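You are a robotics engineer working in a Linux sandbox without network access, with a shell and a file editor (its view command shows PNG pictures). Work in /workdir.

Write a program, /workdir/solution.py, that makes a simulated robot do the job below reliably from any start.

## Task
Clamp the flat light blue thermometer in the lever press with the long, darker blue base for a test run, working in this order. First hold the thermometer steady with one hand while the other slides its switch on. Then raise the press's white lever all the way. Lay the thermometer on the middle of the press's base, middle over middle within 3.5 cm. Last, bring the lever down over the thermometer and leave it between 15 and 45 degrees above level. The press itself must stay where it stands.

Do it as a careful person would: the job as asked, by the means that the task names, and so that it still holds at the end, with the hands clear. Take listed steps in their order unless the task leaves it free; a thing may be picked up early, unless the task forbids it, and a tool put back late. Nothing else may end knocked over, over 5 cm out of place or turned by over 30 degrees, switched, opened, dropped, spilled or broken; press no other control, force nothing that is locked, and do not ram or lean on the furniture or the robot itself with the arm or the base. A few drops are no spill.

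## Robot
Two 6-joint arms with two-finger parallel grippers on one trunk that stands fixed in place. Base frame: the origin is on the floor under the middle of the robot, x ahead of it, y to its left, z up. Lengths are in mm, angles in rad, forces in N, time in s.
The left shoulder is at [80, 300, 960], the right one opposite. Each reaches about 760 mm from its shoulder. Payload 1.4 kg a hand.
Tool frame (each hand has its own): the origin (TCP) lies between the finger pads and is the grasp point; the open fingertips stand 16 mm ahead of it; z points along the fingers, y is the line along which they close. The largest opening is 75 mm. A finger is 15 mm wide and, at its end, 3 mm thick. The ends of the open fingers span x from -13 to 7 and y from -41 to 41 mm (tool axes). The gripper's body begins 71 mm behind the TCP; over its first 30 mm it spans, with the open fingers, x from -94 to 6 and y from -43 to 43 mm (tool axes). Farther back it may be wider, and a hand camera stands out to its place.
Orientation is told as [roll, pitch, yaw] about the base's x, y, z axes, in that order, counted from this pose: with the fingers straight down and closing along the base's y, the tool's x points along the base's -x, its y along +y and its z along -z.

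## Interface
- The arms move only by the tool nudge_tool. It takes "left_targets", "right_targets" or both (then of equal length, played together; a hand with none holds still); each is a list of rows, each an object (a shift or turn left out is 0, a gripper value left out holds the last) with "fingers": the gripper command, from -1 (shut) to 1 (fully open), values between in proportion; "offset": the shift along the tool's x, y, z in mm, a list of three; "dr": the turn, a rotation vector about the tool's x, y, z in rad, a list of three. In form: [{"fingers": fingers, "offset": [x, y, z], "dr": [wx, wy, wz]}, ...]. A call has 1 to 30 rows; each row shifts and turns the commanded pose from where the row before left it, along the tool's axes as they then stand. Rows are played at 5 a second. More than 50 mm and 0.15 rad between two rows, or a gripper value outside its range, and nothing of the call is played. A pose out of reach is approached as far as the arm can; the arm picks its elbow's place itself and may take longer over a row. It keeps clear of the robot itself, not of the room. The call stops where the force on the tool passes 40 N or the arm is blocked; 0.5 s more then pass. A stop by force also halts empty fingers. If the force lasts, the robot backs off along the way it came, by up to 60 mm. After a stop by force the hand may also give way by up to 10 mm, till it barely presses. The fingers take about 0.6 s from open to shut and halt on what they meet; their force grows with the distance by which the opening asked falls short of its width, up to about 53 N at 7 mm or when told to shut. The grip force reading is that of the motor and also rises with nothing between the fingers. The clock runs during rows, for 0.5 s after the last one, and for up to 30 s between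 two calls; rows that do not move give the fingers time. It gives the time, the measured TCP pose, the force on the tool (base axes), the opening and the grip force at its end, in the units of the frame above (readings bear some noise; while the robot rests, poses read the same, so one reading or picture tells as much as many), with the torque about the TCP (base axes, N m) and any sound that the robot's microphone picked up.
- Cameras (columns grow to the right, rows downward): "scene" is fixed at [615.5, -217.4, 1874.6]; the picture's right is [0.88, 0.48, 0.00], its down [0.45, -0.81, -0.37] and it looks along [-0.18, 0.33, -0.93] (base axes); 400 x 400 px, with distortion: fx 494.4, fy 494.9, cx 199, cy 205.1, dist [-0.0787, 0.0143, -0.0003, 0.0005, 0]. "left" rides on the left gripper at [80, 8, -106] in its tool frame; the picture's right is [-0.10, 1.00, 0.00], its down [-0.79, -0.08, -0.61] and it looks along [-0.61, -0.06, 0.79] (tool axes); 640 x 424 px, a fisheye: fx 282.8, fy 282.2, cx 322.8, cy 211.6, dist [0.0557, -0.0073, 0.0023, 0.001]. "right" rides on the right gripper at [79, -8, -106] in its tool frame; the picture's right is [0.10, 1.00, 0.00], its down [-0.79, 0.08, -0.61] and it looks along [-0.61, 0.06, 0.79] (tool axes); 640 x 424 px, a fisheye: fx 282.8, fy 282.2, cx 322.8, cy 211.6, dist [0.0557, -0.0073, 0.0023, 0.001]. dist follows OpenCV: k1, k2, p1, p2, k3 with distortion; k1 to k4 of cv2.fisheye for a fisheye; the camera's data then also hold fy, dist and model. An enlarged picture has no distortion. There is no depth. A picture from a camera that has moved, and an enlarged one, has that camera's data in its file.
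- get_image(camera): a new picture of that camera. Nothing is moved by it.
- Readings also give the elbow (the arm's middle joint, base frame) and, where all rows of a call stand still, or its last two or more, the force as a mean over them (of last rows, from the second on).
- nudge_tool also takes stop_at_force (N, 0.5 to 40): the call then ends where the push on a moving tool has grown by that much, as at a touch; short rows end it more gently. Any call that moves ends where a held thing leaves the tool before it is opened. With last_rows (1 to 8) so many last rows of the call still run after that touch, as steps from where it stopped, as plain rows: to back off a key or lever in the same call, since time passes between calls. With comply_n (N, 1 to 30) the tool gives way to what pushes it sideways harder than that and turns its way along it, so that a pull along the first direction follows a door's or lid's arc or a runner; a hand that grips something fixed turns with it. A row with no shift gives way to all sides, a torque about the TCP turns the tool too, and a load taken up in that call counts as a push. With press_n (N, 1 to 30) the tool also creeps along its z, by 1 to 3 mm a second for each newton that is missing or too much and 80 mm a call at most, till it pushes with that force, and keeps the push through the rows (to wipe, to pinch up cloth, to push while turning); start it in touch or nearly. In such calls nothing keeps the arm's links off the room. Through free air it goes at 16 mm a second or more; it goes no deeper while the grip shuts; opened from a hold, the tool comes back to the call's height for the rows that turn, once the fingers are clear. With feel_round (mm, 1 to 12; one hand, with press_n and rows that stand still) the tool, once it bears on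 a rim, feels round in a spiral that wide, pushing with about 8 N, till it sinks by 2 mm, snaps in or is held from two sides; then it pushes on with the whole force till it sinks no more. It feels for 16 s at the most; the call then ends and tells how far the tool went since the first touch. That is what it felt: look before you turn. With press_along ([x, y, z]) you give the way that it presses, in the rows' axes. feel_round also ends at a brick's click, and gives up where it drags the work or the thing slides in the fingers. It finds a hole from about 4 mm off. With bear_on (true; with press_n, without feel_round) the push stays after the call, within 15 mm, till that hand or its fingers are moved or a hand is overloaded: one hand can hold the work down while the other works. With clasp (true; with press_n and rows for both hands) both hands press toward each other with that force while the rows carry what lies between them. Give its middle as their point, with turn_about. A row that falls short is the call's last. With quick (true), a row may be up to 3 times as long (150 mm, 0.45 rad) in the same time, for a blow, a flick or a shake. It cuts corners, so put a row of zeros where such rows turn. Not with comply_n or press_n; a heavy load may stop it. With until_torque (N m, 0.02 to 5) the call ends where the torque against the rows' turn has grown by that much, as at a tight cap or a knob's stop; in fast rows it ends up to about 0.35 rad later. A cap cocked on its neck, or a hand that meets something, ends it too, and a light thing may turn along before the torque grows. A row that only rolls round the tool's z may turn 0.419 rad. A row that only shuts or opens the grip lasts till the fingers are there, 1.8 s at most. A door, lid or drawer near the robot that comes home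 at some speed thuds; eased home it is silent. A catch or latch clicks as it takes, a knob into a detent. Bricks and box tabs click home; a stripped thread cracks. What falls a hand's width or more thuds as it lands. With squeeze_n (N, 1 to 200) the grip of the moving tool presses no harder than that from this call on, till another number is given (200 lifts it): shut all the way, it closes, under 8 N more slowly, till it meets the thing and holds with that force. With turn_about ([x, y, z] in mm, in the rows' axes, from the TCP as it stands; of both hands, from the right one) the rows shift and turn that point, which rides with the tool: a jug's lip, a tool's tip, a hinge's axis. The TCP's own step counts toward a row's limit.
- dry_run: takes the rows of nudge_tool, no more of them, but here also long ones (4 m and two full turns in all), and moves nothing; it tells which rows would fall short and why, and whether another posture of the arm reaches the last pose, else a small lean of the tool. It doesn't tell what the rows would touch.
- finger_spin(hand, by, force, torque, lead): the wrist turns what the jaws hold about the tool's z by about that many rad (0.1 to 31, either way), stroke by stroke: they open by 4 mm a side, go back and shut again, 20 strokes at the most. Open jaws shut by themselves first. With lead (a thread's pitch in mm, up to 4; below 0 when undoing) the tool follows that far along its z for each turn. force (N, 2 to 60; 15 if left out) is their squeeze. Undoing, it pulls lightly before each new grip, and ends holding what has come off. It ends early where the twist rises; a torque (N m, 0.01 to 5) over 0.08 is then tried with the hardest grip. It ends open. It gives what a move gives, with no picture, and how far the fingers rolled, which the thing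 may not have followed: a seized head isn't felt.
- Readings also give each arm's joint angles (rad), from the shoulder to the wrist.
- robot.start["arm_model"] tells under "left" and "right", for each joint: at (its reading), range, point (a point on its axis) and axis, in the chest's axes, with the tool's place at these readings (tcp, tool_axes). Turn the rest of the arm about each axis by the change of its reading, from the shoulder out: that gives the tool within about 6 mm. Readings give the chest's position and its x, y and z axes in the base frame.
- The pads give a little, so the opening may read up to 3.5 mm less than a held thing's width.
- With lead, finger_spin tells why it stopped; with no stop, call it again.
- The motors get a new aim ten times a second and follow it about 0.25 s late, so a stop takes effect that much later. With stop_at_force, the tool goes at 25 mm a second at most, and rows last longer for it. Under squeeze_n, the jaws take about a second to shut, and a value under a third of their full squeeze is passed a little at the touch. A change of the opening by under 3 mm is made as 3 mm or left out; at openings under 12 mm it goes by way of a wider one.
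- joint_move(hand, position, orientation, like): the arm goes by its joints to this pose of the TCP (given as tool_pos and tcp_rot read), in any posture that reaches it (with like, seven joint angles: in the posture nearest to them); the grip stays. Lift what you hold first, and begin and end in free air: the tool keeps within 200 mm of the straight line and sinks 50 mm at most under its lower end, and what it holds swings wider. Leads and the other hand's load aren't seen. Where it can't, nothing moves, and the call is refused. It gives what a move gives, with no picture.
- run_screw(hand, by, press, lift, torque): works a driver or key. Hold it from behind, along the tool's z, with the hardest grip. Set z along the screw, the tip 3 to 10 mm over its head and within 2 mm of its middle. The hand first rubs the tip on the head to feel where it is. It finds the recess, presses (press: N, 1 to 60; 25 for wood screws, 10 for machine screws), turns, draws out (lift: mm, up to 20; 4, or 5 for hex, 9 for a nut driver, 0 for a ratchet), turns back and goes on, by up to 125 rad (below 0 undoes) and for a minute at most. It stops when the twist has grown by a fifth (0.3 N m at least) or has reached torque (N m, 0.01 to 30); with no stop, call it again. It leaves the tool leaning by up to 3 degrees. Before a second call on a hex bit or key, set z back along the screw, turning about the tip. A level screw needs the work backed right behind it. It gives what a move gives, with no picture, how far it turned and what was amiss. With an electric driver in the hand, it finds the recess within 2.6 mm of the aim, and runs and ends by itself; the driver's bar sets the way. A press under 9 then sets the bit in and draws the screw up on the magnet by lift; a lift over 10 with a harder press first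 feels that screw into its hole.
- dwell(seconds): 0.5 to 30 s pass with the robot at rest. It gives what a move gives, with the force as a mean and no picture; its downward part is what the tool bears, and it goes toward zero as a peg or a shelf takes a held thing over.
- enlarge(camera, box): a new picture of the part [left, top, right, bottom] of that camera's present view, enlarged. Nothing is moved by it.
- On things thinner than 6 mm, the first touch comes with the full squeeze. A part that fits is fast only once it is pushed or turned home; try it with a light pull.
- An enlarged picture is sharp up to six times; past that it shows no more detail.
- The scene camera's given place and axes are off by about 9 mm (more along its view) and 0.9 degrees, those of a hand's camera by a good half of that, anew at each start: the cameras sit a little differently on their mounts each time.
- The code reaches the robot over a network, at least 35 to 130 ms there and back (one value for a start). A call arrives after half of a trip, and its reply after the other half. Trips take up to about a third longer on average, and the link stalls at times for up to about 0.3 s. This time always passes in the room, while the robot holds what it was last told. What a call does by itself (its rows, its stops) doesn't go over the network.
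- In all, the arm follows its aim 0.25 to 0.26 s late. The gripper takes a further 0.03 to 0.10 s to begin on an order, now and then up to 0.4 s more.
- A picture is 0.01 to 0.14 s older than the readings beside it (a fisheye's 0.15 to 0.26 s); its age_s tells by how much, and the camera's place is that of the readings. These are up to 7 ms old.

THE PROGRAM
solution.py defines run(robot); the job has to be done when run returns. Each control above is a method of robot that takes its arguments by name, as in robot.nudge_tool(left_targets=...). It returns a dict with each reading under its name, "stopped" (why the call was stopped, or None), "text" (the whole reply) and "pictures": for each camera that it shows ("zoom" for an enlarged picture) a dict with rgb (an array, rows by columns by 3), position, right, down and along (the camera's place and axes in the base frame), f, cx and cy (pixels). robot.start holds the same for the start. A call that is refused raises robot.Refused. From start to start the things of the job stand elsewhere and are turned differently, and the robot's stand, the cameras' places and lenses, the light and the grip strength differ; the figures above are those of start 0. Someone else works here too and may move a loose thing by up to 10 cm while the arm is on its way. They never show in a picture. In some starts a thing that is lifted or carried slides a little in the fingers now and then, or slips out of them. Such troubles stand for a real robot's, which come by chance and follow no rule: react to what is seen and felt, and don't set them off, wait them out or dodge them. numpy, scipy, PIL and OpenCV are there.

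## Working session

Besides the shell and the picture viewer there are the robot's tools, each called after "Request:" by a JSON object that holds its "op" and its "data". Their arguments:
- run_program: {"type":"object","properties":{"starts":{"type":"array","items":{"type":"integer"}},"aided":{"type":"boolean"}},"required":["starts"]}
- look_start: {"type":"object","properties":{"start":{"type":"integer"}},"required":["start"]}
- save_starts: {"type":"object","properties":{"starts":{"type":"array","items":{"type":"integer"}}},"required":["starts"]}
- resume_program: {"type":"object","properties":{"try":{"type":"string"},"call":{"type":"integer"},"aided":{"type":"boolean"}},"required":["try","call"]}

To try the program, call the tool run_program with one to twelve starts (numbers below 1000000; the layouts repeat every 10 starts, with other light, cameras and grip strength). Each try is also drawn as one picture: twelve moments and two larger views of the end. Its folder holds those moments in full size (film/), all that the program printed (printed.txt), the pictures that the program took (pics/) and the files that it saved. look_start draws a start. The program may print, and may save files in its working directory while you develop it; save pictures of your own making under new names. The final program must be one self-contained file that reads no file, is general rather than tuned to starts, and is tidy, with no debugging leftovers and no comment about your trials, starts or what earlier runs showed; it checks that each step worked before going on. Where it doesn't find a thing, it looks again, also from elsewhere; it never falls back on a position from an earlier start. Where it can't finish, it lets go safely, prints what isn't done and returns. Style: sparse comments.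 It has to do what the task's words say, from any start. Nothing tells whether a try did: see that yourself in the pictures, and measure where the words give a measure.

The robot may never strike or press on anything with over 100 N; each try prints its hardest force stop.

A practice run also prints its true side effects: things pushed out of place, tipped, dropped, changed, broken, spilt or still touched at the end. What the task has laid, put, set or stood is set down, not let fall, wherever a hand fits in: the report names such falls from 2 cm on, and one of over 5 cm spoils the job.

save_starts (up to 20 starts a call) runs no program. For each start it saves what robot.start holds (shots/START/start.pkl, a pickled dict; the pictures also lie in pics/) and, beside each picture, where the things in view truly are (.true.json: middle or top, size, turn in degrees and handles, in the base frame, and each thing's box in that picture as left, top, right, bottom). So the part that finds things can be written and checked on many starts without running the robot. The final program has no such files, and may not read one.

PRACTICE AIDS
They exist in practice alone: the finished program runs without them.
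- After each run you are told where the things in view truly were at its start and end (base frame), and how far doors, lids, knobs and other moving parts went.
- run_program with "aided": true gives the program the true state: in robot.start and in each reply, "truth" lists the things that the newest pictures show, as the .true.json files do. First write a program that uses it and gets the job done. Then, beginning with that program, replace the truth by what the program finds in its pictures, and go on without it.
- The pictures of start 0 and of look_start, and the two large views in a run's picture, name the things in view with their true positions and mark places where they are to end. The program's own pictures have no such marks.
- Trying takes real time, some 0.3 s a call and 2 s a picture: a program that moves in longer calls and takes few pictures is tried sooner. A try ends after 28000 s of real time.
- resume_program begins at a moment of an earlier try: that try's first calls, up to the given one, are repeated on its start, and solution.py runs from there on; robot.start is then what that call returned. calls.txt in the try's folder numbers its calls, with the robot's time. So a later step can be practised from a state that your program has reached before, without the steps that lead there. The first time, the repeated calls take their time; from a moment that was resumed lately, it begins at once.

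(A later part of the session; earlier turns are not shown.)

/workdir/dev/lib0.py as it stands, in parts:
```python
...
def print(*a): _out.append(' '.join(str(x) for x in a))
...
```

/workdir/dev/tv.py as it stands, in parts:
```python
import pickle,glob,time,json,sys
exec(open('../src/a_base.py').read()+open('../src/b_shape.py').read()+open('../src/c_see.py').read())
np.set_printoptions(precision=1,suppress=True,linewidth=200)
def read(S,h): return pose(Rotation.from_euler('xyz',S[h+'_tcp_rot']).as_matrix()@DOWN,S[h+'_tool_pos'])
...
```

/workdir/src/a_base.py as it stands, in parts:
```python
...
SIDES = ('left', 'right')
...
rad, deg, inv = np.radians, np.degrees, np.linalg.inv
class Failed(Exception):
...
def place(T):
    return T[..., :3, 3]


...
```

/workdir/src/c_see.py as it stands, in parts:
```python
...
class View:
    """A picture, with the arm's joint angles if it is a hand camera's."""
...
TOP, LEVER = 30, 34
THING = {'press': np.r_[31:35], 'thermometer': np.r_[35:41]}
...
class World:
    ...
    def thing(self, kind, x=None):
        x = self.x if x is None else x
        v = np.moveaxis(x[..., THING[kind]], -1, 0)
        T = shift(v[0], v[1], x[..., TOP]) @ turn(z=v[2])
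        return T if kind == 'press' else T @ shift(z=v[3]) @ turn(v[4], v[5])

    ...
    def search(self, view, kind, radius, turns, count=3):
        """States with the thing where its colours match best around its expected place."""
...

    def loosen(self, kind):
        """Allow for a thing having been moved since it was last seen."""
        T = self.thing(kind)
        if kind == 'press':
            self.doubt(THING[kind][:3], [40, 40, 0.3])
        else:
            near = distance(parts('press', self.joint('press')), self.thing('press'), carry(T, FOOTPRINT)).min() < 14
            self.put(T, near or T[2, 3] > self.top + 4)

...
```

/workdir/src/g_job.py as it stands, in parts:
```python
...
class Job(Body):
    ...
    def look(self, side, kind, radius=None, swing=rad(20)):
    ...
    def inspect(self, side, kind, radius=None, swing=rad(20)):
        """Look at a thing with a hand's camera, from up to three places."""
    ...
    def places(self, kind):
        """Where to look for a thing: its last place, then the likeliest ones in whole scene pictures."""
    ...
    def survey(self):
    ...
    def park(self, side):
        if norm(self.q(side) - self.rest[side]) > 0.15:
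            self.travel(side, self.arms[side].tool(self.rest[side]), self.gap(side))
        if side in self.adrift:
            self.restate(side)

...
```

```bash
cd /workdir && cat src/g_job.py
```

```text
# ---------------------------------------------------------------- the job

class Job(Body):
    SIZE = {'press': 150, 'thermometer': 75}

    def __init__(self, robot):
        super().__init__(robot)
        self.effort = self.last_view = None
        self.slid = False

    # Finding things

    def middle(self, kind):
        return place(self.world.thing(kind) @ shift(z=11 if kind == 'thermometer' else 25 + 40 * self.world.joint(kind)))

    def look(self, side, kind, radius=None, swing=rad(20)):
        w, loose = self.world, kind == 'thermometer' or radius is not None
        view = self.view(side, self.middle(kind), self.SIZE[kind])
        needed = 0.66 if side == 'scene' else 0.55 if loose else 0.45
        seen = w.see(view, kind, radius or (130 if loose else 15), swing if loose else rad(4), needed)
        if seen and kind == 'thermometer':
            self.last_view = view
        return seen and (kind == 'thermometer' or not loose or w.see_lever(view))

    def inspect(self, side, kind, radius=None, swing=rad(20)):
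        """Look at a thing with a hand's camera, from up to three places."""
        towards, lean, spin = grid(rad(np.arange(0, 360, 20)), rad([30, 45, 60]), rad([-90, -45, 0, 45, 90]))
        T = pose(p=self.middle(kind)) @ leaning(towards, lean, spin) @ shift(z=-130)
        q, ok = self.arms[side].solve(T)
        ok &= (self.room(side, q, 75, other=self.balls(OTHER[side])) > 25) & (q[:, 2] > 0.4)
        cost = norm(q - self.q(side)) - 0.01 * (T @ shift(80, 0, -106))[:, 2, 3]
        seen = False
        for _ in range(3):
            if ok.any() and not seen:
                i = np.where(ok, cost, np.inf).argmin()
                self.travel(side, T[i])
                seen = self.look(side, kind, radius, swing)
                ok &= norm(q - q[i]) > 0.9
        self.park(side)
        return seen

    def places(self, kind):
        """Where to look for a thing: its last place, then the likeliest ones in whole scene pictures."""
        w = self.world
        last = w.x[THING[kind]].copy()
        if last.any():
            yield last
        for fresh in (True, False):
            w.x[THING[kind]] = [550, 0, 0, last[3]] if kind == 'press' else [550, 0, 0, 0, 0, 0]
            view = self.view('scene') if fresh else View(self.robot.start['pictures']['scene'])
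            yield from [guess[THING[kind]] for guess in w.search(view, kind, 400, rad(np.arange(0, 360, 4)))]

    def locate(self, kind):
        """Find a thing from above or, failing that, with the hands' cameras."""
        w, tried = self.world, []
        for side in SIDES:
            self.park(side)
        for guess in self.places(kind):
            tried.append(guess)
            w.x[THING[kind]] = guess
            if self.look('scene', kind, 30, np.pi if kind == 'thermometer' else rad(20)):
                return
        for guess in tried[:3]:
            w.x[THING[kind]] = guess
            for side in SIDES[::1 if guess[1] > 0 else -1]:
                if self.inspect(side, kind, 170, np.pi):
                    return
        w.x[THING[kind]] = tried[0]
        raise Failed(f'the {kind} was not found')

    def survey(self):
        w, pictures = self.world, self.robot.start['pictures']
        for side in SIDES:
            w.see_fingers(View(pictures[side], side, self.arms[side], self.reading(side)), self.gap(side))
            raised = shift(10, 0, 150) @ pose(p=place(self.tool(side))) @ leaning(0, rad(25))
            self.rest[side] = self.arms[side].solve(raised)[0]
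        self.send({side: [self.arms[side].solve(shift(z=70) @ self.tool(side))[0], self.rest[side]] for side in SIDES})
        for kind in THING:
            self.locate(kind)
        self.bare = w.bare_counter(self.view('scene'))
        for side in SIDES:
            self.inspect(side, 'press', 35, rad(8))
        self.locate('thermometer')
        corners = np.vstack([carry(w.thing('press'), vec(*grid([-100, 100], [-40, 40]), 0)),
                             carry(w.thing('thermometer'), vec(*grid([-55, 55], [-22, 22]), 0))])
        self.front, self.back = corners[:, 0].min(), corners[:, 0].max() + 15
        say('SURVEY', truth())

    def park(self, side):
        if norm(self.q(side) - self.rest[side]) > 0.15:
            self.travel(side, self.arms[side].tool(self.rest[side]), self.gap(side))
        if side in self.adrift:
            self.restate(side)

    def let_go(self, side, gap=None, back=0, up=0):
        """Ease off, open and withdraw."""
        if np.abs(self.led(side) - self.q(side)).max() > rad(2):
            self.send({side: [self.q(side)]}, 0.6)
        if gap:
            self.fingers(side, gap)
        self.line(side, shift(z=up) @ self.tool(side) @ shift(z=-back))

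    # The thermometer

    def straddle(self, side, G, gap):
        """Bring the open fingers around the thermometer, looking for it at each stage of the way."""
        w, arm = self.world, self.arms[side]

        def target():
            if np.isinf(reach(self, side, w.thing('thermometer')[None], (G[None], np.zeros(1)), gap, -3)[1]):
                raise Failed('the thermometer no longer lies as planned')
            return w.thing('thermometer') @ G

        def in_place(T, within):
            seen = self.look(side, 'thermometer')
            miss = inv(T) @ w.thing('thermometer') @ G
            return seen, norm(place(miss)) < within and norm(rotvec(miss)) < rad(within)

        far = shift(z=HOVER) @ target() @ shift(z=-45)
        q, ok = arm.solve(far)
        known = ok and self.room(side, q, gap, other=self.balls(OTHER[side])) > 5
        if known:
            self.travel(side, far, gap)
            known = self.look(side, 'thermometer')
        for _ in range(4):
            T = target()
            self.travel(side, shift(z=HOVER) @ T, gap)
            seen, still = in_place(T, 9)
            if not (seen or known):
                break
            if still:
                T = target()
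                self.line(side, shift(z=HOVER / 2) @ T)
                self.line(side, T)
                self.settle(side, T)
                if in_place(T, 5)[1]:
                    say('  straddle', side, place(inv(w.thing('thermometer')) @ self.tool(side)) - place(G), rel(self, side, G))
                    return
                self.let_go(side, up=HOVER)
            known = False
        raise Failed('the thermometer was not where the fingers went')

    def grasp(self, side, G):
        self.park(OTHER[side])
        self.straddle(side, G, BODY_GAP)
        self.fingers(side, 0, 30)
        say('  grasp', self.gap(side), truth())
        if not 38 < self.gap(side) < 47:
            raise Failed('the grip missed the thermometer')

    def move_thermometer(self, side, G, goal):
        w = self.world
        say('LEG', side, show(G), place(goal), deg(heading(goal)))
        goal = inv(w.thing('press')) @ goal
        try:
            self.grasp(side, G)
            start, floor = w.thing('thermometer'), self.tool(side)
            way = carry_way(self, side, G, start, w.thing('press') @ goal)
            if way is None:
                raise Failed('no free way for the thermometer')
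            if not self.follow(side, way, 0.5):
                self.line(side, shift(z=floor[2, 3] - self.tool(side)[2, 3]) @ self.tool(side))
                raise Failed('the hand was held up with the thermometer')
            w.put(self.tool(side) @ inv(G), True)
            if self.gap(side) > 36 and self.look(side, 'thermometer', 30):
                T, tool = w.thing('thermometer'), self.tool(side)
                G = pose((turn(z=-heading(T)) @ tool)[:3, :3], place(inv(T) @ tool))
            say('  hover', self.gap(side), show(G), truth())
            if self.gap(side) < 36:
                raise Failed('the thermometer slipped out of the fingers')
            if goal[2, 3] > 5:
                self.look(side, 'press')
            T = w.thing('press') @ goal @ G
            self.settle(side, shift(z=9) @ T)
            self.line(side, shift(z=-2) @ T, 0.15)
            w.put(w.thing('press') @ goal, True)
        finally:
            self.let_go(side, BODY_GAP, up=HOVER)
        if not self.look(side, 'thermometer'):
            self.locate('thermometer')
        say('  down', place(inv(w.thing('press') @ goal) @ w.thing('thermometer')), truth())

    def slide_switch(self, holder, H, P):
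        """One hand holds the far end; the other pinches the switch toward the body's side."""
        w, side = self.world, OTHER[holder]
        say('SWITCH', holder, show(H), show(P))
        try:
            self.grasp(holder, H)
            try:
                self.straddle(side, P, PINCH_GAP)
                self.fingers(side, 0, 3)
                say('  touch', self.gap(side), truth())
                along = pose(p=-0.4 * SWITCH_WAY * w.thing('thermometer')[:3, 1]) @ self.tool(side)
                for force in (24, 36, 50):
                    self.send({side: [self.arms[side].solve(along)[0]]}, gaps={side: 0}, rest=9, squeeze_n=force)
                    say('  pinch', force, self.gap(side), truth(self, side))
                    if self.gap(side) < 29.5:
                        break
                self.slid = self.gap(side) < 33
            finally:
                self.let_go(side, PINCH_GAP, up=HOVER)
            self.park(side)
        finally:
            self.let_go(holder, BODY_GAP, up=HOVER)
        self.locate('thermometer')
        say('  display', w.display_contrast(self.last_view), truth())

    def is_on(self):
        if self.slid and self.world.display_contrast(self.last_view) > 0.25:
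            self.world.switch = SWITCH_WAY
        return self.world.switch > 0

    def switch_on(self):
        leg, grips = plan_switch(self)
        if leg:
            self.move_thermometer(*leg)
        else:
            self.slide_switch(*grips)

    def is_laid(self):
        T = inv(self.world.thing('press')) @ self.world.thing('thermometer')
        return norm(place(T @ shift(z=11))[:2]) < 30 and abs(T[2, 3] - BASE_TOP - 2) < 9 and T[2, 2] > np.cos(rad(14))

    def lay(self):
        self.move_thermometer(*plan_leg(self, *beds(self)))

    # The lever

    def approach(self, side, local, gap, free_standing=False):
        """Bring the hand to a pose on the press, looking as it comes nearer."""
        w, arm = self.world, self.arms[side]
        for back in (65, 30):
            T = w.thing('press') @ local @ shift(z=-back)
            q, ok = arm.solve(T)
            if back == 30 or ok and self.room(side, q, gap, other=self.balls(OTHER[side])) > 0:
                self.travel(side, T, gap)
                seen = self.look(side, 'press')
        say('  approach', side, seen)
        if free_standing and not (seen or self.look('scene', 'press')):
            raise Failed('the press is not where it was')
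        T = w.thing('press') @ local
        if not (self.line(side, T) and self.settle(side, T)):
            say('  miss', place(inv(w.thing('press')) @ self.tool(side)) - place(local), deg(self.led(side) - self.q(side)))
            raise Failed(f'the {side} hand did not get to the press')

    def push(self, side, q, force, at):
        return q + (1 + FLEX) * self.arms[side].wind_up(q, force, at)

    def tip(self, side):
        T = self.tool(side)
        return carry(T, fingertip(T)[None])[0]

    def hold_down(self, side, H, weight):
        """Rest the shut fingers on the base and bear on it."""
        self.approach(side, shift(z=3) @ H, 0, True)
        self.line(side, shift(z=-8) @ self.tool(side), 0.2)
        touch = self.tip(side)
        bears = self.send({side: [self.push(side, self.q(side), -weight * EZ, touch)]}, 0.6)
        say('  hold', carry(inv(self.world.thing('press')), np.array([touch, self.tip(side)])).ravel(), self.state[side + '_ft_force'], truth())
        if not bears or self.tip(side)[2] < self.world.top + 6 or norm(self.tip(side) - touch) > 14:
            raise Failed('the holding hand found no footing on the base')

    def lead_lever(self, plan):
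        """Take the gripped lever round in small steps, with the force it needs and the holding hand's answer."""
        w, holder, lifter, sign = self.world, plan.holder, OTHER[plan.holder], plan.style.sign
        press, angle = w.thing('press'), w.joint('press')
        axes, arm = press[:3, :3], self.arms[lifter]
        G = inv(press @ lever_frame(angle)) @ self.tool(lifter)
        held, spot = self.q(holder), self.tip(holder)
        effort, lead, stuck = max((self.effort or 0) - 5, 1), rad(1.5), 0
        try:
            for _ in range(80):
                ahead = angle + sign * lead
                point, force = lever_load(ahead, plan.style)
                q, now = arm.solve(press @ lever_frame(np.array([ahead, angle])) @ G)[0]
                efforts = np.arange(0, 29, 0.5)[:, None]
                wound = efforts * (self.push(lifter, q, axes @ force, carry(press, point[None])[0]) - q)
                pulls = q + wound + arm.drag(q, wound) * np.clip((q - now) / rad(0.4), -1, 1)
                most = (efforts[:, 0] * (strain(arm, now, pulls - now) < 1.05)).max()
                effort = min(effort, most)
                brace = self.push(holder, held, axes @ answer(effort * force, plan.weight, plan.friction), spot)
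                if not self.send({holder: [brace], lifter: [pulls[round(2 * effort)]]}, 0.2):
                    raise Failed('the arms were stopped at the lever')
                drift = (self.tip(holder) - spot) @ axes
                p = carry(inv(press), place(self.tool(lifter))[None])[0] - drift * [sign * drift[0] > 0, 1, 0] - HINGE
                was, angle = angle, np.arctan2(p[2], -p[0]) - np.arctan2(G[2, 3], -G[0, 3])
                w.x[LEVER] = angle
                astray = carry(inv(lever_frame(angle)), (p + HINGE)[None])[0] - place(G)
                say(step(self, lifter, effort, most, angle, astray, drift, press, G))
                if norm(drift[:2]) > 9 or abs(drift[2]) > 7 or norm(astray) > 15 or self.gap(lifter) < 8:
                    raise Failed('the press or the grip gave way')
                gain = deg(sign * (angle - was))
                stuck = stuck + 1 if gain < 0.5 else 0
                if gain > 1.5 or stuck and effort > (self.effort or 12) and angle < rad(73):
                    self.effort = effort
                if plan.end < LEVER_UP - 0.01 and sign * (plan.end - angle) < rad(1.5):
                    return
                if sign > 0 and (angle > LEVER_UP + rad(2) or angle > LEVER_UP - rad(4) and stuck > 1):
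                    return
                if stuck > 3 and effort >= most:
                    raise Failed('the lever did not give')
                effort = max(effort + (2 if stuck else np.clip(deg(lead) - gain - 0.5, -2, 1.5)), 0)
                lead = rad(np.clip(min(gain + 1.2, deg(sign * (plan.end - angle))), 1.5, 4))
        finally:
            say(flush())
            self.send({holder: [self.push(holder, self.q(holder), -0.5 * plan.weight * EZ, spot)], lifter: [self.q(lifter)]}, 0.5)

    def stroke(self, goal):
        w = self.world
        for side in SIDES:
            self.park(side)
        plan = plan_stroke(self, w.joint('press'), goal, 20 if self.effort is None else self.effort + 7)
        lifter = OTHER[plan.holder]
        say('STROKE', deg(w.joint('press')), plan_stroke.info, 'gz', plan.grip[:3, 2], 'hz', plan.hold[:3, 2])
        try:
            self.hold_down(plan.holder, plan.hold, plan.weight)
            try:
                self.approach(lifter, lever_frame(w.joint('press')) @ plan.grip, LEVER_GAP)
                self.fingers(lifter, 0, 45)
                say('  grip', self.gap(lifter), truth())
                if not 9 < self.gap(lifter) < 27:
                    raise Failed('the grip missed the lever')
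                self.lead_lever(plan)
            finally:
                self.let_go(lifter, LEVER_GAP, back=35)
                self.park(lifter)
        finally:
            self.let_go(plan.holder, back=35, up=8)
            w.P[THING['press'][:3], THING['press'][:3]] += np.square([3, 3, 0.03])
        self.locate('press')
        say('  END', deg(w.joint('press')), truth())

    def is_raised(self):
        return self.world.joint('press') > LEVER_UP - rad(2.5)

    def is_lowered(self):
        return rad(21) < self.world.joint('press') < rad(40)

    # The whole

    def until(self, done, attempt, tries):
        trouble, lost = 'it made no headway', False
        for left in range(tries, -1, -1):
            try:
                for kind in THING if lost else ():
                    self.locate(kind)
                lost = False
                if done():
                    self.setbacks = 0
                    return
                if left:
                    attempt()
            except (Failed, self.robot.Refused) as failure:
                trouble, lost = failure, True
                say('FAILED', failure, truth())
                self.setbacks += 1
        raise Failed(trouble)


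def run(robot):
    job = Job(robot)
    steps = [('switching the thermometer on', job.is_on, job.switch_on),
             ('raising the lever', job.is_raised, lambda: job.stroke(LEVER_UP)),
             ('laying the thermometer on the base', job.is_laid, job.lay),
             ('lowering the lever', job.is_lowered, lambda: job.stroke(rad(32)))]
    try:
        job.survey()
        while steps:
            job.until(*steps[0][1:], 9)
            steps.pop(0)
        job.locate('thermometer')
        if not job.is_laid():
            print('Not done: the thermometer has left the middle of the base.')
    except (Failed, robot.Refused) as failure:
        print(f"Not done: {', '.join(name for name, _, _ in steps)} ({failure}).")
    say('FINAL', truth())
```

```bash
cd /workdir && cat src/f_thermo.py dev/x5.py dev/hook.py dev/mk.sh; cat dev/sum.py; cat dev/off.py; ls runs | tail -8; cat runs/025_start208/out.txt | cut -c1-260
```

```text
# ---------------------------------------------------------------- planning the thermometer

BODY_GAP, PINCH_GAP, CARRY_HEIGHT, HOVER, LEG_COST = 60, 56, 14, 30, 2.0


def grasps(along=(-30, 0, 16, 33)):
    """Grips across the thermometer's width, in its own frame, and their costs."""
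    x, roll, pitch, flip = grid(along, rad([-10, 0, 10]), rad(np.arange(-45, 46, 15)), [0, np.pi])
    F = turn(x=roll) @ turn(y=pitch) @ pose(DOWN) @ turn(z=flip) @ shift(4, 0, -9)
    balls = hand_balls(BODY_GAP)[PADS]
    lowest = (carry(F, balls[:, :3])[..., 2] - balls[:, 3]).min(-1)
    return shift(x, 0, np.where(roll, -0.5, 2) - lowest) @ F, 0.8 * pitch ** 2 + np.abs(x) / 70 + 5 * np.abs(roll)


def pinches():
    """Rolled grips with one finger low at the body's side and the other's tip behind the switch."""
    pitch, flip = grid(rad(np.arange(-50, 51, 5)), [0, np.pi])
    F = turn(x=rad(25)) @ turn(y=pitch) @ pose(DOWN) @ turn(z=flip)
    corners = carry(F, vec([6, -11], np.cos(flip)[:, None] * PINCH_GAP / 2, 16))
    low, middle = corners[np.arange(len(F)), corners[..., 2].argmin(1)], corners.mean(1)
    x = middle[:, 0] + 0.6 * np.minimum(np.abs(pitch) / rad(30), 1) * (low[:, 0] - middle[:, 0])
    return shift(-35 - x, 19.5 - low[:, 1], 26.5 - low[:, 2]) @ F, 1.5 * pitch ** 2


def reach(body, side, X, grips, gap, margin=0):
    """Joint angles and cost of each grip with the thermometer at each of the poses X."""
    arm, T = body.arms[side], X[:, None] @ grips[0]
    q, ok = arm.solve(T)
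    ok &= arm.solve(shift(z=HOVER + 6) @ T)[1] & (q[..., 2] > 0.25)
    room = body.room(side, q[ok], gap, {'press': body.scene()['press']}, touch=['counter'])
    awkward = 2 * np.maximum(0.7 - q[ok, 2], 0) + 4 * np.maximum(0.35 - arm.room(q[ok]), 0) + 0.3 * q[ok, 4] ** 2
    cost = np.full(ok.shape, np.inf)
    cost[ok] = np.where(room > margin, awkward + np.maximum(1 - room / 20, 0), np.inf)
    return q, cost + grips[1] + 0.5 * body.whim(len(grips[1]))


def switch_options(body, X):
    """For each pose the cost of working the switch there, with the holding hand and the two grips."""
    hold, pinch = grasps([33]), pinches()
    hands = [(carry(G, hand_balls(gap)[:, :3]) + [500, 0, 1000], hand_balls(gap)[:, 3])
             for G, gap in ((hold[0][:, None], 44), (pinch[0][None], PINCH_GAP))]
    space = apart(*hands)
    pair = np.where(space > 0, np.maximum(1 - space / 15, 0), np.inf)
    best = [(np.inf,)] * len(X)
    for holder in SIDES:
        qh, ch = reach(body, holder, X, hold, BODY_GAP)
        qp, cp = reach(body, OTHER[holder], X, pinch, PINCH_GAP)
        total = ch[:, :, None] + cp[:, None] + pair
        for i in np.flatnonzero(np.isfinite(total).any((1, 2))):
            h, p = np.unravel_index(total[i].argmin(), pair.shape)
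            arms = arm_balls(body.arms[holder], qh[i, h], 44), arm_balls(body.arms[OTHER[holder]], qp[i, p], PINCH_GAP)
            if total[i, h, p] < best[i][0] and apart(*arms) > 0:
                best[i] = (total[i, h, p], holder, hold[0][h], pinch[0][p])
    return best


def work_spots(body):
    """Free places on the counter for the thermometer, and their costs."""
    x, y, a = grid(np.arange(body.front + 15, body.back, 22), np.arange(-330, 331, 33), rad(np.arange(0, 360, 20)))
    X = shift(x, y, body.world.top) @ turn(z=a)
    points = carry(X, FOOTPRINT)
    cells = [np.clip((points[..., k] - MAP[k].min()) // 5, 0, MAP[k].shape[k] - 1).astype(int) for k in (0, 1)]
    free = 5 * cv2.distanceTransform(np.uint8(body.bare), cv2.DIST_L2, 5)[cells[0], cells[1]].min(1) - 11
    gap = distance(*body.scene(0)['press'], points).min(1) - 11
    ok = (points[..., 0].min(1) > body.front - 15) & (points[..., 0].max(1) < body.back) & (gap > 30)
    cost = 2.5 * np.maximum(1 - gap / 110, 0) + 10 * np.maximum(1 - free / 25, 0) + np.maximum(body.front + 50 - x, 0) / 100
    return X[ok], cost[ok]


def beds(body):
    """Places on the middle of the press's base: flat across it if may be, else resting on its ring."""
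    a = rad(np.arange(0, 360, 10))
    across = np.abs(np.sin(a))
    flat = across > 0.85
    x, z = np.where(flat, 35 - 49 / np.maximum(across, 0.85), -10), np.where(flat, 0, 4)
    return body.world.thing('press') @ shift(x, 0, BASE_TOP + z) @ turn(z=a), np.where(flat, 6 * (1 - across), 7)


def carry_way(body, side, G, start, goal):
    """Joint angles that carry the thermometer low and level from start to goal, or None."""
    arm, press, rng = body.arms[side], body.scene()['press'], body.rng
    first, last = (np.r_[place(T)[:2], 80 * heading(T)] for T in (start, goal))
    ends = np.tile([first, last], (300, 1, 1))
    ends[:, 1, 2] = first[2] + 80 * wrap((last - first)[2] / 80)
    ends[3::4, 1, 2] -= 160 * np.pi * np.sign(ends[0, 1, 2] - first[2])
    ways = np.array([[1, 0], [0.8, 0.2], [0.2, 0.8], [0, 1]]) @ ends
    ways[:, 1:3] += np.linspace(0, 1, 300)[:, None, None] * (rng.normal(0, 80, (300, 1, 3)) + rng.normal(0, 45, (300, 2, 3)))
    x, y, a = np.array([resample(way, 24) for way in ways]).transpose(2, 0, 1)
    X = shift(x, y, max(start[2, 3], goal[2, 3]) + CARRY_HEIGHT) @ turn(z=a / 80)
    q, ok = arm.solve(X @ G)
    ok = ok.all(1) & (np.abs(np.diff(q, axis=1)).max((1, 2)) < 0.6) & (x.min(1) > min(body.front, first[0]) - 10)
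    X, q, points = X[ok], q[ok], carry(X[ok], FOOTPRINT)
    room = np.minimum(body.room(side, q, 44, {'press': press}) + 2, distance(*press, points).min(-1) - 13)
    room = np.minimum(room, np.maximum(body.back, points[:, :1, :, 0].max(-1)) + 5 - points[..., 0].max(-1))
    cost = norm(np.diff(ways[ok], axis=1)).sum(1) - 15 * np.minimum(room, 15).mean(1)
    free = np.flatnonzero(room.min(1) > 0)
    return q[free[cost[free].argmin()]] if len(free) else None


def plan_leg(body, goals, goal_cost, stay=np.inf):
    """Hand, grip and place of the first of up to three moves to the cheapest goal; None if staying is cheaper."""
    spots, spot_cost = work_spots(body)
    start, grips = body.world.thing('thermometer'), grasps()
    X, end = np.concatenate([goals, spots]), np.r_[goal_cost, np.full(len(spots), np.inf)]
    options = {side: reach(body, side, np.concatenate([start[None], X]), grips, BODY_GAP) for side in SIDES}
    cost = np.hstack([options[side][1] for side in SIDES])
    q = np.hstack([options[side][0] for side in SIDES])
    value = end
    for _ in range(2):
        onward = (cost[1:] + (cost[1:] + value[:, None]).min(0)).min(1) + LEG_COST
        value = np.minimum(end, onward + np.r_[np.full(len(goals), np.inf), 0.5 * spot_cost])
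    total = cost[0] + cost[1:] + value[:, None] + LEG_COST + 0.15 * norm(q[1:] - q[0])
    total[norm(q[1:] - q[0]) < 0.15] += 3
    for _ in range(40):
        i, j = np.unravel_index(total.argmin(), total.shape)
        if total[i, j] >= stay:
            break
        side, G = SIDES[j // len(grips[0])], grips[0][j % len(grips[0])]
        if carry_way(body, side, G, start, X[i]) is not None:
            plan_leg.info = total[i, j], cost[0, j], cost[1 + i, j], value[i], i < len(goals)
            return side, G, X[i]
        total[i, j] = np.inf
        total[i] += 0.3
        total[:, j] += 0.3
    if np.isinf(stay):
        raise Failed('the thermometer is out of reach')
    return None


def plan_switch(body):
    """A move that brings the thermometer to a better place, or else None, and the grips for switching it here."""
    here, = switch_options(body, body.world.thing('thermometer')[None])
    spots, cost = work_spots(body)
    cost = cost + [option[0] for option in switch_options(body, spots)]
    best = np.argsort(cost)[:150]
    return plan_leg(body, spots[best], cost[best], here[0]), here[1:]


def run(robot):
    job = Job(robot)
    try:
        job.survey()
        job.until(job.is_raised, lambda: job.stroke(LEVER_UP), 7)
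        job.until(job.is_lowered, lambda: job.stroke(rad(32)), 5)
    except Failed as failure:
        print('Not done', failure)
    say('FINAL', truth())


# ---- dev hooks
import pickle, time, traceback
np.set_printoptions(precision=1, suppress=True, linewidth=220)
OUT = []; LOGS = []; TRUTH = {}
def say(*a):
    if a[0] is not None: OUT.append(' '.join(str(round(float(x), 2)) if isinstance(x, (float, np.floating)) else str(x) for x in a))
class Spy:
    def __init__(s, r): s.r = r; s.start = r.start; s.Refused = r.Refused; s.note('start', {}, r.start); s.n = 0; s.t = 0
    def note(s, k, kw, rep):
        LOGS.append((k, kw, rep))
        for t in rep.get('truth') or []: TRUTH[t['name']] = t
    def __getattr__(s, k):
        def f(**kw):
            rep = getattr(s.r, k)(**kw); s.note(k, kw, rep); s.n += 1; s.t = rep.get('t', s.t)
            if rep.get('stopped') or 'short by' in rep['text']: say('  !!', s.n, [l for l in rep['text'].split('\n') if 'short by' in l or 'stopped' in l])
            for l in rep['text'].split('\n'):
                if 'sound' in l or 'heard' in l: say('  sound', s.n, l)
            return rep
        return f
def truth(job=None, side=None):
    g = lambda n, k: TRUTH.get(n, {}).get(k)
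    if not TRUTH: return ''
    t, p = 'bath thermometer', 'pill crusher'; I = lambda v: v if v is None else ' '.join(str(int(x)) for x in np.atleast_1d(v))
    return f"|T th {I(g(t,'centre'))} y{I(g(t,'yaw'))} t{g(t,'tilt')} sw{g(t+' switch','now')} pr {I(g(p,'centre'))} y{I(g(p,'yaw'))} t{g(p,'tilt')} L{g(p+' lever','now')}"
def show(G): return f'({G[0,3]:.0f},{G[1,3]:.0f},{G[2,3]:.0f} p{deg(np.arctan2(-G[0,2],-G[2,2])):.0f} r{deg(np.arcsin(G[1,2])):.0f}{"+" if G[0,0]>0 else "-"})'
def rel(job, side, G): return ''
STEPS = []
def step(job, lifter, effort, most, angle, astray, drift, press, G):
    R = deg(rotvec(inv(lever_frame(angle)) @ inv(press) @ job.tool(lifter) @ inv(G)))
    STEPS.append([effort, most, deg(angle), astray[0], astray[1], *drift, *R, norm(np.array(job.state[lifter + '_ft_force'])), norm(np.array(job.state[OTHER[lifter] + '_ft_force']))])
    STEPS[-1] += [TRUTH.get('pill crusher', {}).get('tilt', 0), TRUTH.get('pill crusher lever', {}).get('now', 0) - deg(angle)]
    LOGS.append(('see', ('step', STEPS[-1]), {}))
def flush():
    if not STEPS: return None
    S = np.array(STEPS); STEPS.clear(); big = S[np.abs(S).argmax(0), np.arange(S.shape[1])]
    k = np.unique(np.linspace(0, len(S) - 1, 9).astype(int))
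    return f"  n{len(S)} " + ' '.join(f'{a:.0f}:{e:.0f}' for e, a in S[k][:, [0, 2]]) + f' most {S[:,1].min():.0f} astray {big[3:5]} drift {big[5:8]} rot {big[8:11]} ft {big[11:13].round()} tilt {big[13]:.0f} dL {big[14]:.0f}'
_adopt = World.adopt; _fit = World.fit; _fits = []
def fit(s, *a):
    r = _fit(s, *a); _fits.append((round(float(r[0]), 2), int(r[1]))); return r
def adopt(s, view, kind, guesses, *a):
    _fits.clear(); x0 = s.x.copy(); ok = _adopt(s, view, kind, guesses, *a); d = ''
    if kind != 'fingers':
        D = inv(s.relative(view, kind, x0)) @ s.relative(view, kind, s.x)
        d = f'moved {place(D)} {deg(rotvec(D))} at {place(s.thing(kind))} {deg(heading(s.thing(kind))):.1f} j{deg(s.x[LEVER]):.1f}'
    say('  see', sum(e[0] != 'see' for e in LOGS) - 1, view.side, kind[:5], bool(ok), max(_fits, key=lambda f: f[0] * f[1]), d); LOGS.append(('see', (view.side, kind, ok, s.relative(view, kind, s.x), s.joint(kind)), {})); return ok
World.fit = fit; World.adopt = adopt
_run = run
def run(robot):
    t0 = time.time()
    try: _run(Spy(robot))
    except BaseException: say(traceback.format_exc()); raise
    finally:
        say('real', time.time() - t0, 'cpu', time.process_time())
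        open('out.txt', 'w').write('\n'.join(OUT) + '\n'); pickle.dump(LOGS, open('log.pkl', 'wb'))
cd /workdir; cat src/[a-g]_*.py dev/hook.py > solution.py; python -m py_compile solution.py
import sys,glob,re
for d in sorted(glob.glob(f'/workdir/runs/{sys.argv[1]}*')):
    if len(sys.argv)>3 and d.split('start')[-1] not in sys.argv[3].split(','): continue
    L=open(d+'/out.txt').read().split('\n'); mode=sys.argv[2] if len(sys.argv)>2 else 'short'
    print('==',d.split('/')[-1],[l for l in L if l.startswith('real')][0], 'legs',sum(l.startswith('LEG') for l in L),'sw',sum(l.startswith('SWITCH') for l in L),'strokes',sum(l.startswith('STROKE') for l in L),'blind',sum(' False' in l and l.startswith('  see') for l in L),open(d+'/printed.txt').read().strip()[-200:])
    for l in L:
        if l.startswith('  see') and mode!='see': continue
        if mode in('all','see'): print(l[:210])
        elif l.startswith(('FAILED','  !!','  sound','Trace','  File')) or 'Error' in l: print(l[:230])
        elif mode=='lever' and l.startswith(('STROKE','  n','  END')): print(re.sub(r'th .* pr ','',l)[:190])
        elif mode=='th' and l.startswith(('LEG','SWITCH','  touch','  pinch','  display','  hover','  down')): print(l.split(' pr ')[0][:150])
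import pickle,glob,time,json,sys
exec(''.join(open(f).read() for f in sorted(glob.glob('/workdir/src/[a-f]_*.py'))))
np.set_printoptions(precision=1,suppress=True,linewidth=200)
LAY={0:(591,-47,572,123,-22),1:(540,-86,572,193,-64),2:(473,-78,489,163,134),3:(559,-109,555,36,13),4:(505,-115,488,40,-72),5:(545,-128,542,139,104),6:(535,-257,541,2,29),7:(545,-65,514,56,22),8:(628,-113,609,78,35),9:(445,-59,480,98,57)}
class Fake:
    start=pickle.load(open('/workdir/shots/3/start.pkl','rb'))
def body(l,th=None,lever=0):
    b=Body(Fake); w=b.world; w.x[TOP]=880; w.x[THING['press']]=[l[2],l[3],rad(l[4]),lever]; w.x[THING['thermometer']]=[l[0],l[1],0,0,0,0]
    c=np.vstack([carry(w.thing('press'),vec(*grid([-100,100],[-40,40]),0)),carry(w.thing('thermometer'),vec(*grid([-55,55],[-22,22]),0))])
    b.front,b.back=c[:,0].min(),c[:,0].max()+15
    if th is not None: w.put(th(w),True)
    return b
def desc(b,p):
    H=p.hold; T=b.world.thing('press')@H; z=T[:3,2]; c=carry(H,fingertip(H)[None])[0]
    return f"at {c[0]:.0f},{c[1]:.0f} lean {deg(np.arccos(-z[2])):.0f} gz {p.grip[:3,2]}"
if __name__=='__main__':
  for k,l in LAY.items():
    t0=time.time(); b=body(l,lambda w:shift(500,-260,880))
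    if sys.argv[1]=='up': p=plan_stroke(b,0,LEVER_UP,22); print(k,'UP',plan_stroke.info,desc(b,p),round(time.time()-t0))
    else: b=body(l,lambda w:w.thing('press')@shift(-15,0,14)@turn(z=1.57),LEVER_UP); p=plan_stroke(b,LEVER_UP,rad(33),20); print(k,'DN',plan_stroke.info,desc(b,p),round(time.time()-t0))
022_start203
023_start203
024_start203
025_start200
025_start201
025_start202
025_start205
025_start208
  see 0 left finge True (0.92, 72) 
  see 0 right finge True (0.92, 72) 
  see 5 scene press True (0.98, 203) moved [  3.2   0.3 -12.6] [ 0.   0.2 -1. ] at [597.9  78.8 874.1] 35.0 j0.1
  see 5 scene press True (0.98, 202) moved [  3.3   0.3 -12.7] [ 0.  0. -1.] at [592.1  75.  873. ] 35.0 j0.3
  see 5 scene press True (0.98, 203) moved [-0. -0.  0.] [ 0.   0.1 -0. ] at [592.1  75.1 873.4] 34.9 j0.2
  see 7 scene therm True (0.98, 130) moved [-0.9  0.3 -0.3] [0.  0.1 0.4] at [ 612.1 -116.7  873.3] 0.4 j0.1
  see 7 scene therm True (0.98, 129) moved [-1.   0.3 -0.4] [-0.   0.3  0.4] at [ 612.8 -116.8  873. ] 0.5 j0.2
  see 10 left press True (0.94, 142) moved [ 16.6 -24.2  27.3] [-4.9 -3.8 -3. ] at [590.9  75.  872.9] 32.6 j0.1
  see 10 left press True (0.95, 143) moved [ 16.9 -24.4  26.7] [-4.9 -4.3 -2.9] at [592.7  75.  874.6] 34.9 j0.3
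  see 10 left press True (0.94, 142) moved [-0.  -0.   0.1] [-0.1  0.1 -0. ] at [592.7  75.1 874.3] 34.9 j0.3
  see 13 right press True (0.81, 172) moved [21.9  1.3 22.2] [ 0.9 -3.3  0.2] at [601.4  77.2 876.4] 34.6 j0.1
  see 13 right press True (0.8, 170) moved [22.1  1.3 22.2] [ 0.9 -3.5  0.2] at [592.9  75.2 881. ] 35.2 j0.1
  see 13 right press True (0.81, 172) moved [-0.1  0.   0. ] [0.  0.1 0. ] at [593.   75.3 881.7] 35.2 j0.0
  see 15 scene therm True (0.98, 130) moved [ 0.1  0.  -0.2] [0. 0. 0.] at [ 613.2 -116.5  881.7] 0.5 j0.0
  see 15 scene therm True (0.98, 130) moved [ 0.1 -0.  -0.2] [ 0. -0.  0.] at [ 613.1 -116.6  881.5] 0.5 j0.0
SURVEY |T th 628 -113 891 y-90 t0 sw0.0 pr 609 78 910 y35 t0 L-0.0
STROKE 0.01 [40r p18 a3.4 s4 W22- sl25] [80r p16 a2.2 s31 W20+ sl0] gz [-0.3 -0.8 -0.5] hz [ 0.6  0.6 -0.5]
  see 18 right press True (0.69, 111) moved [1.9 1.4 1.9] [-0.1 -0.6  0.2] at [593.1  75.5 880.6] 35.1 j-0.0
  see 20 right press True (0.74, 111) moved [-0.  -3.1  0.3] [-0.1  0.  -0.2] at [593.2  75.3 880.6] 35.1 j-0.0
  approach right True
  hold [-39.2  -8.1  15.1 -38.5  -9.8  13. ] [-1.5, -0.4, 20.3] |T th 628 -113 891 y-90 t0 sw0.0 pr 609 78 910 y35 t0 L-0.0
  see 31 left press True (0.63, 72) moved [-5.3  3.1 -0.6] [ 0.1  0.4 -0.3] at [593.1  75.4 883.7] 35.0 j0.0
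  see 33 left press True (0.64, 44) moved [-0.   0.1  1.1] [-0.1 -0.2  0.1] at [592.9  75.4 884.1] 35.1 j0.0
  approach left True
  grip 20.2 |T th 628 -113 891 y-90 t0 sw0.0 pr 609 78 910 y35 t0 L0.5
  n19 0:1 0:5 0:9 1:13 8:14 16:14 23:14 29:14 40:13 most 20 astray [1.2 2.3] drift [2.1 0.8 1.6] rot [-1.2 -1.6 -1. ] ft [24. 23.] tilt 2 dL -1
  see 65 scene press True (0.95, 178) moved [ 1.4 -3.8  0.1] [-0.  -0.  -6.6] at [596.2  73.1 884.1] 28.4 j39.5
  see 65 scene press True (0.94, 177) moved [ 1.4 -3.8  0.1] [-0.  -0.1 -6.6] at [596.1  73.1 884.3] 28.5 j39.5
  see 65 scene press True (0.97, 182) moved [-0.   0.   0.1] [-0.  0. -0.] at [596.2  73.1 884.4] 28.5 j39.5
  END 39.48 |T th 628 -113 891 y-90 t0 sw0.0 pr 612 76 910 y28 t0 L38.9
STROKE 39.48 [80r p16 a2.4 s25 W20+ sl0] gz [-0.3 -1.  -0. ] hz [ 0.4  0.4 -0.8]
  see 67 right press True (0.7, 142) moved [-3.   1.2 -2.7] [0.  0.6 0.2] at [596.2  73.2 884.3] 28.5 j39.3
  see 69 right press True (0.66, 120) moved [ 0.2 -1.1 -2. ] [-0.4  0.2 -0.1] at [596.5  73.4 884.7] 28.5 j39.2
  approach right True
  hold [-78.5  -0.5  17.8 -77.8   0.1  18. ] [-4.1, -1.6, 18.7] |T th 628 -113 891 y-90 t0 sw0.0 pr 612 76 910 y28 t0 L38.8
  see 74 left press True (0.62, 42) moved [ 1.6 -0.1  1.7] [0.  0.  0.4] at [596.5  73.4 885.3] 28.5 j39.2
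  approach left True
  grip 11.8 |T th 628 -113 891 y-90 t0 sw0.0 pr 612 76 910 y28 t0 L39.0
  n20 40:8 41:10 43:12 51:13 58:12 64:13 73:14 80:14 82:14 most 20 astray [2.3 3.1] drift [ 1.3 -0.5 -1.2] rot [ 0.8 -1.4  0.2] ft [24. 24.] tilt 0 dL -2
  see 105 scene press True (0.87, 173) moved [ 3.7 -1.4 -0.3] [ 0.1 -0.1 -0.8] at [600.3  73.8 885.6] 27.7 j82.0
  see 105 scene press True (0.85, 169) moved [ 3.7 -1.4 -0.3] [ 0.1 -0.1 -0.8] at [600.3  73.8 885.6] 27.7 j82.0
  see 105 scene press True (0.95, 196) moved [0.1 0.1 0. ] [ 0.  -0.   0.1] at [600.4  73.9 885.7] 27.8 j81.4
  END 80.0 |T th 628 -113 891 y-90 t0 sw0.0 pr 617 77 910 y28 t0 L79.9
STROKE 80.0 [42r p15 a1.9 s18 W24+ sl33] [32r p22 a1.8 s37 W26- sl33] gz [-0.3 -1.  -0. ] hz [ 0.4  0.4 -0.8]
  see 107 right press True (0.76, 174) moved [3.2 1.2 5.2] [ 0.3 -0.7  0.1] at [600.6  74.1 886.5] 27.9 j81.4
  see 109 right press True (0.73, 154) moved [-1.  -1.3 -2.3] [-0.1  0.4  0.1] at [600.8  74.  886.5] 28.0 j81.4
  approach right True
  hold [-54.8   0.7  15.5 -54.7   1.2  14.9] [2.7, 2.1, 22.5] |T th 628 -113 891 y-90 t0 sw0.0 pr 617 77 910 y27 t0 L79.9
  see 116 left press False (0.0, 0) moved [0. 0. 0.] [-0.  0.  0.] at [600.8  74.  886.5] 28.0 j81.4
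  see 118 left press False (0.0, 0) moved [ 0.  0. -0.] [ 0. -0.  0.] at [600.8  74.  886.5] 28.0 j81.4
  approach left False
  grip 11.8 |T th 628 -113 891 y-90 t0 sw0.0 pr 617 77 910 y27 t0 L79.9
  n17 79:9 78:11 76:12 73:13 69:14 63:14 57:15 49:14 42:13 most 16 astray [-1.6  4.2] drift [ 1.4 -2.9  1.1] rot [-1.4  2.  -0.5] ft [19. 26.] tilt 0 dL 2
  see 150 scene press True (0.95, 174) moved [-0.4  3.6  0.1] [0.  0.  1.4] at [598.7  77.  886.5] 29.4 j41.7
  see 150 scene press True (0.94, 173) moved [-0.4  3.6  0.1] [0.  0.  1.4] at [598.7  77.  886.5] 29.4 j41.7
  see 150 scene press True (0.95, 173) moved [-0.  0.  0.] [-0.  0. -0.] at [598.7  77.  886.5] 29.4 j43.1
  END 43.11 |T th 628 -113 891 y-90 t0 sw0.0 pr 615 80 910 y29 t0 L42.6
STROKE 43.11 [32r p22 a1.7 s32 W26- sl33] gz [ 0.  -1.  -0.3] hz [ 0.4  0.7 -0.5]
  see 152 right press True (0.56, 93) moved [2.  0.9 4.9] [ 0.3 -0.8  0. ] at [598.9  77.2 886.7] 29.2 j43.0
  see 154 right press True (0.47, 65) moved [-1.3 -0.1 -4.4] [-0.2  0.6 -0.2] at [598.9  77.2 886.7] 29.2 j43.0
  approach right True
  hold [-72.5  13.4  17.4 -72.2  13.1  14.8] [-1.4, 0.0, 24.4] |T th 628 -113 891 y-90 t0 sw0.0 pr 615 80 910 y29 t0 L42.6
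  see 163 left press True (0.57, 86) moved [-3.5 -0.5 -2.3] [-0.1  0.2 -0.7] at [598.9  77.2 886.7] 29.1 j42.9
  see 165 left press True (0.56, 70) moved [ 1.5 -0.2  1. ] [-0.1 -0.1  0.2] at [599.   77.2 886.6] 29.1 j42.9
  approach left True
  grip 16.0 |T th 628 -113 891 y-90 t0 sw0.0 pr 615 80 910 y29 t0 L42.6
  n8 43:8 43:10 43:12 42:14 40:14 38:14 35:14 33:15 most 21 astray [ 1.8 -1.3] drift [ 1.6 -1.8  0.4] rot [-1.1 -0.6  0.6] ft [17. 26.] tilt 0 dL -0
  see 183 scene press True (0.95, 186) moved [ 0.2 -1.3 -0. ] [-0.   0.  -0.7] at [599.9  76.2 886.6] 28.4 j32.5
  see 183 scene press True (0.94, 184) moved [ 0.2 -1.3 -0. ] [-0.   0.  -0.7] at [599.9  76.2 886.6] 28.4 j32.5
  see 183 scene press True (0.94, 185) moved [ 0. -0.  0.] [-0.  0. -0.] at [599.9  76.2 886.7] 28.4 j32.3
  END 32.33 |T th 628 -113 891 y-90 t0 sw0.0 pr 616 79 910 y28 t0 L31.9
FINAL |T th 628 -113 891 y-90 t0 sw0.0 pr 616 79 910 y28 t0 L31.9
real 821.29 cpu 47.03
```

```bash
cd /workdir && cp -r src /tmp/src_025b && python - <<'E'
import re
p='src/g_job.py'; s=open(p).read()
a=s.index("    def places(self, kind):"); b=s.index("    def survey(self):")
s=s[:a]+'''    def places(self, kind):
        """The likeliest places of a thing in a new whole scene picture, then in the first one."""
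        w = self.world
        for fresh in (True, False):
            w.x[THING[kind]] = [550, 0, 0, w.x[LEVER]] if kind == 'press' else [550, 0, 0, 0, 0, 0]
            view = self.view('scene') if fresh else View(self.robot.start['pictures']['scene'])
            yield from [guess[THING[kind]] for guess in w.search(view, kind, 400, rad(np.arange(0, 360, 4)))]

    def locate(self, kind):
        """Find a thing from above or, failing that, with the hands' cameras."""
        w, swing = self.world, np.pi if kind == 'thermometer' else rad(20)
        for side in SIDES:
            self.park(side)
        tried = [w.x[THING[kind]]] if w.x[THING[kind]].any() else []
        if tried and self.look('scene', kind, 30, swing):
            return
        for guess in self.places(kind):
            tried.append(guess)
            w.loosen(kind, guess)
            if self.look('scene', kind, 30, swing):
                return
        for guess in tried[:3]:
            w.loosen(kind, guess)
            for side in SIDES[::1 if guess[1] > 0 else -1]:
                if self.inspect(side, kind, 170, np.pi):
                    return
        w.loosen(kind, tried[0])
        raise Failed(f'the {kind} was not found')

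'''+s[b:]
open(p,'w').write(s)
p='src/c_see.py'; s=open(p).read()
s=s.replace('''    def loosen(self, kind):
        """Allow for a thing having been moved since it was last seen."""
        T = self.thing(kind)
''','''    def loosen(self, kind, guess=None):
        """Allow for a thing having been moved since it was last seen, maybe to a guessed place."""
        if guess is not None:
            self.x[THING[kind]] = guess
        T = self.thing(kind)
''')
open(p,'w').write(s)
E
grep -h -B0 "approach" runs/01[7-9]*/out.txt runs/02*/out.txt | sort | uniq -c
python - <<'E'
import glob,re
for d in sorted(glob.glob('/workdir/runs/01[7-9]*')+glob.glob('/workdir/runs/02*')):
    try: L=open(d+'/out.txt').read().split('\n')
    except: continue
    out=[]
    for i,l in enumerate(L):
        if l.startswith('STROKE'):
            j=i+1; sees=[]
            while j<len(L) and L[j].startswith('  see'):
                m=re.search(r'(True|False) \(([\d.]+), (\d+)\)',L[j]); sees.append(m.group(2)+'/'+m.group(3)+('' if m.group(1)=='True' else '!')); j+=1
            if any('!' in s for s in sees): out.append(','.join(sees))
    print(d.split('/')[-1], sum(l.startswith('STROKE') for l in L), out)
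E
```

```text
      1     job.approach('left', A[i], 66); job.fingers('left', 0, 45); say('gap', job.gap('left'))
      1   !! 121 ['left hand out of reach, approached as far as the arm can: row 8 (row 8: the arm would meet the other arm; short by 13.0 mm and 0.035 rad)']
      1   !! 122 ['left hand out of reach, approached as far as the arm can: row 1 (row 1: the arm would meet the other arm; short by 10.0 mm and 0.0 rad)']
      1   !! 142 ['left hand out of reach, approached as far as the arm can: row 1 (row 1: joint 4 at its end (1 is at the shoulder); short by 21.0 mm and 0.105 rad)']
      1   !! 144 ['left hand out of reach, approached as far as the arm can: row 1 (row 1: joint 4 at its end (1 is at the shoulder); short by 12.0 mm and 0.0 rad)']
      1   !! 146 ['left hand out of reach, approached as far as the arm can: row 1 (row 1: joint 4 at its end (1 is at the shoulder); short by 18.0 mm and 0.105 rad)']
      1   !! 147 ['left hand out of reach, approached as far as the arm can: row 1 (row 1: joint 4 at its end (1 is at the shoulder); short by 19.0 mm and 0.105 rad)']
      1   !! 15 ['left hand out of reach, approached as far as the arm can: row 13 (row 13: joint 4 at its end (1 is at the shoulder); short by 14.0 mm and 0.035 rad)']
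      1   !! 16 ['left hand out of reach, approached as far as the arm can: row 1 (row 1: joint 4 at its end (1 is at the shoulder); short by 10.0 mm and 0.035 rad)']
      1   !! 172 ['right hand out of reach, approached as far as the arm can: row 9 (row 9: the arm would meet the other arm; short by 10.0 mm and 0.035 rad)']
      1   !! 173 ['right hand out of reach, approached as far as the arm can: row 1 (row 1: the arm would meet the other arm; short by 12.0 mm and 0.0 rad)']
      1   !! 177 ['left hand out of reach, approached as far as the arm can: row 1 (row 1: the arm would meet the other arm; short by 4.0 mm and 0.017 rad)']
      1   !! 178 ['right hand out of reach, approached as far as the arm can: row 1 (row 1: the arm would meet the other arm; short by 18.0 mm and 0.052 rad)']
      1   !! 180 ['left hand out of reach, approached as far as the arm can: row 3 (row 3: the arm would meet the other arm; short by 9.0 mm and 0.0 rad)']
      1   !! 181 ['left hand out of reach, approached as far as the arm can: row 1 (row 1: the arm would meet the other arm; short by 16.0 mm and 0.07 rad)']
      1   !! 182 ['left hand out of reach, approached as far as the arm can: row 7 (row 7: the arm would meet the other arm; short by 11.0 mm and 0.052 rad)']
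      1   !! 183 ['right hand out of reach, approached as far as the arm can: row 1 (row 1: the arm would meet the other arm; short by 15.0 mm and 0.035 rad)']
      1   !! 184 ['right hand out of reach, approached as far as the arm can: row 1 (row 1: the arm would meet the other arm; short by 11.0 mm and 0.0 rad)']
      1   !! 187 ['right hand out of reach, approached as far as the arm can: row 16 (row 16: joint 4 at its end (1 is at the shoulder); short by 9.0 mm and 0.017 rad)']
      1   !! 233 ['right hand out of reach, approached as far as the arm can: row 3 (row 3: joint 5 at its end (1 is at the shoulder); short by 9.0 mm and 0.017 rad)']
      1   !! 260 ['left hand out of reach, approached as far as the arm can: row 16 (row 16: the arm would meet the other arm; short by 21.0 mm and 0.087 rad)']
      1   !! 261 ['left hand out of reach, approached as far as the arm can: row 1 (row 1: the arm would meet the other arm; short by 22.0 mm and 0.087 rad)']
      1   !! 335 ['right hand out of reach, approached as far as the arm can: row 2 (row 2: the arm would meet the other arm; short by 5.0 mm and 0.017 rad)']
      1   !! 337 ['right hand out of reach, approached as far as the arm can: row 1 (row 1: the arm would meet the other arm; short by 16.0 mm and 0.035 rad)']
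      1   !! 358 ['right hand out of reach, approached as far as the arm can: row 25 (row 25: joint 4 at its end (1 is at the shoulder); short by 20.0 mm and 0.087 rad)']
      1   !! 66 ['right hand out of reach, approached as far as the arm can: row 11 (row 11: joint 4 at its end (1 is at the shoulder); short by 6.0 mm and 0.07 rad)']
      1   !! 67 ['right hand out of reach, approached as far as the arm can: row 1 (row 1: joint 4 at its end (1 is at the shoulder); short by 7.0 mm and 0.087 rad)']
      1   !! 67 ['right hand out of reach, approached as far as the arm can: row 10 (row 10: joint 4 at its end (1 is at the shoulder); short by 4.0 mm and 0.087 rad)']
      1   !! 68 ['right hand out of reach, approached as far as the arm can: row 1 (row 1: joint 4 at its end (1 is at the shoulder); short by 6.0 mm and 0.105 rad)']
      1   File "solution.py", line 1278, in approach
     12   approach left False
     67   approach left True
     40   approach right False
     87   approach right True
    220 --
017_start200 4 []
017_start201 13 ['0.0/0!,0.0/0!', '0.16/26!,0.0/0!']
017_start202 9 []
017_start203 6 []
017_start204 3 []
017_start205 3 []
017_start207 9 []
017_start208 5 ['0.53/73,0.44/40!']
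017_start209 3 []
018_start203 0 []
019_start203 0 []
019_start208 0 []
020_start208 0 []
021_start203 0 []
022_start203 0 []
023_start203 0 []
024_start203 0 []
025_start200 7 ['0.19/43!,0.21/40!', '0.0/0!,0.0/0!', '0.15/25!,0.34/51!', '0.26/48!,0.63/118', '0.29/57!,0.16/32!']
025_start201 7 ['0.0/0!,0.43/56!']
025_start202 7 []
025_start205 6 ['0.0/0!,0.0/0!']
025_start208 4 []
```

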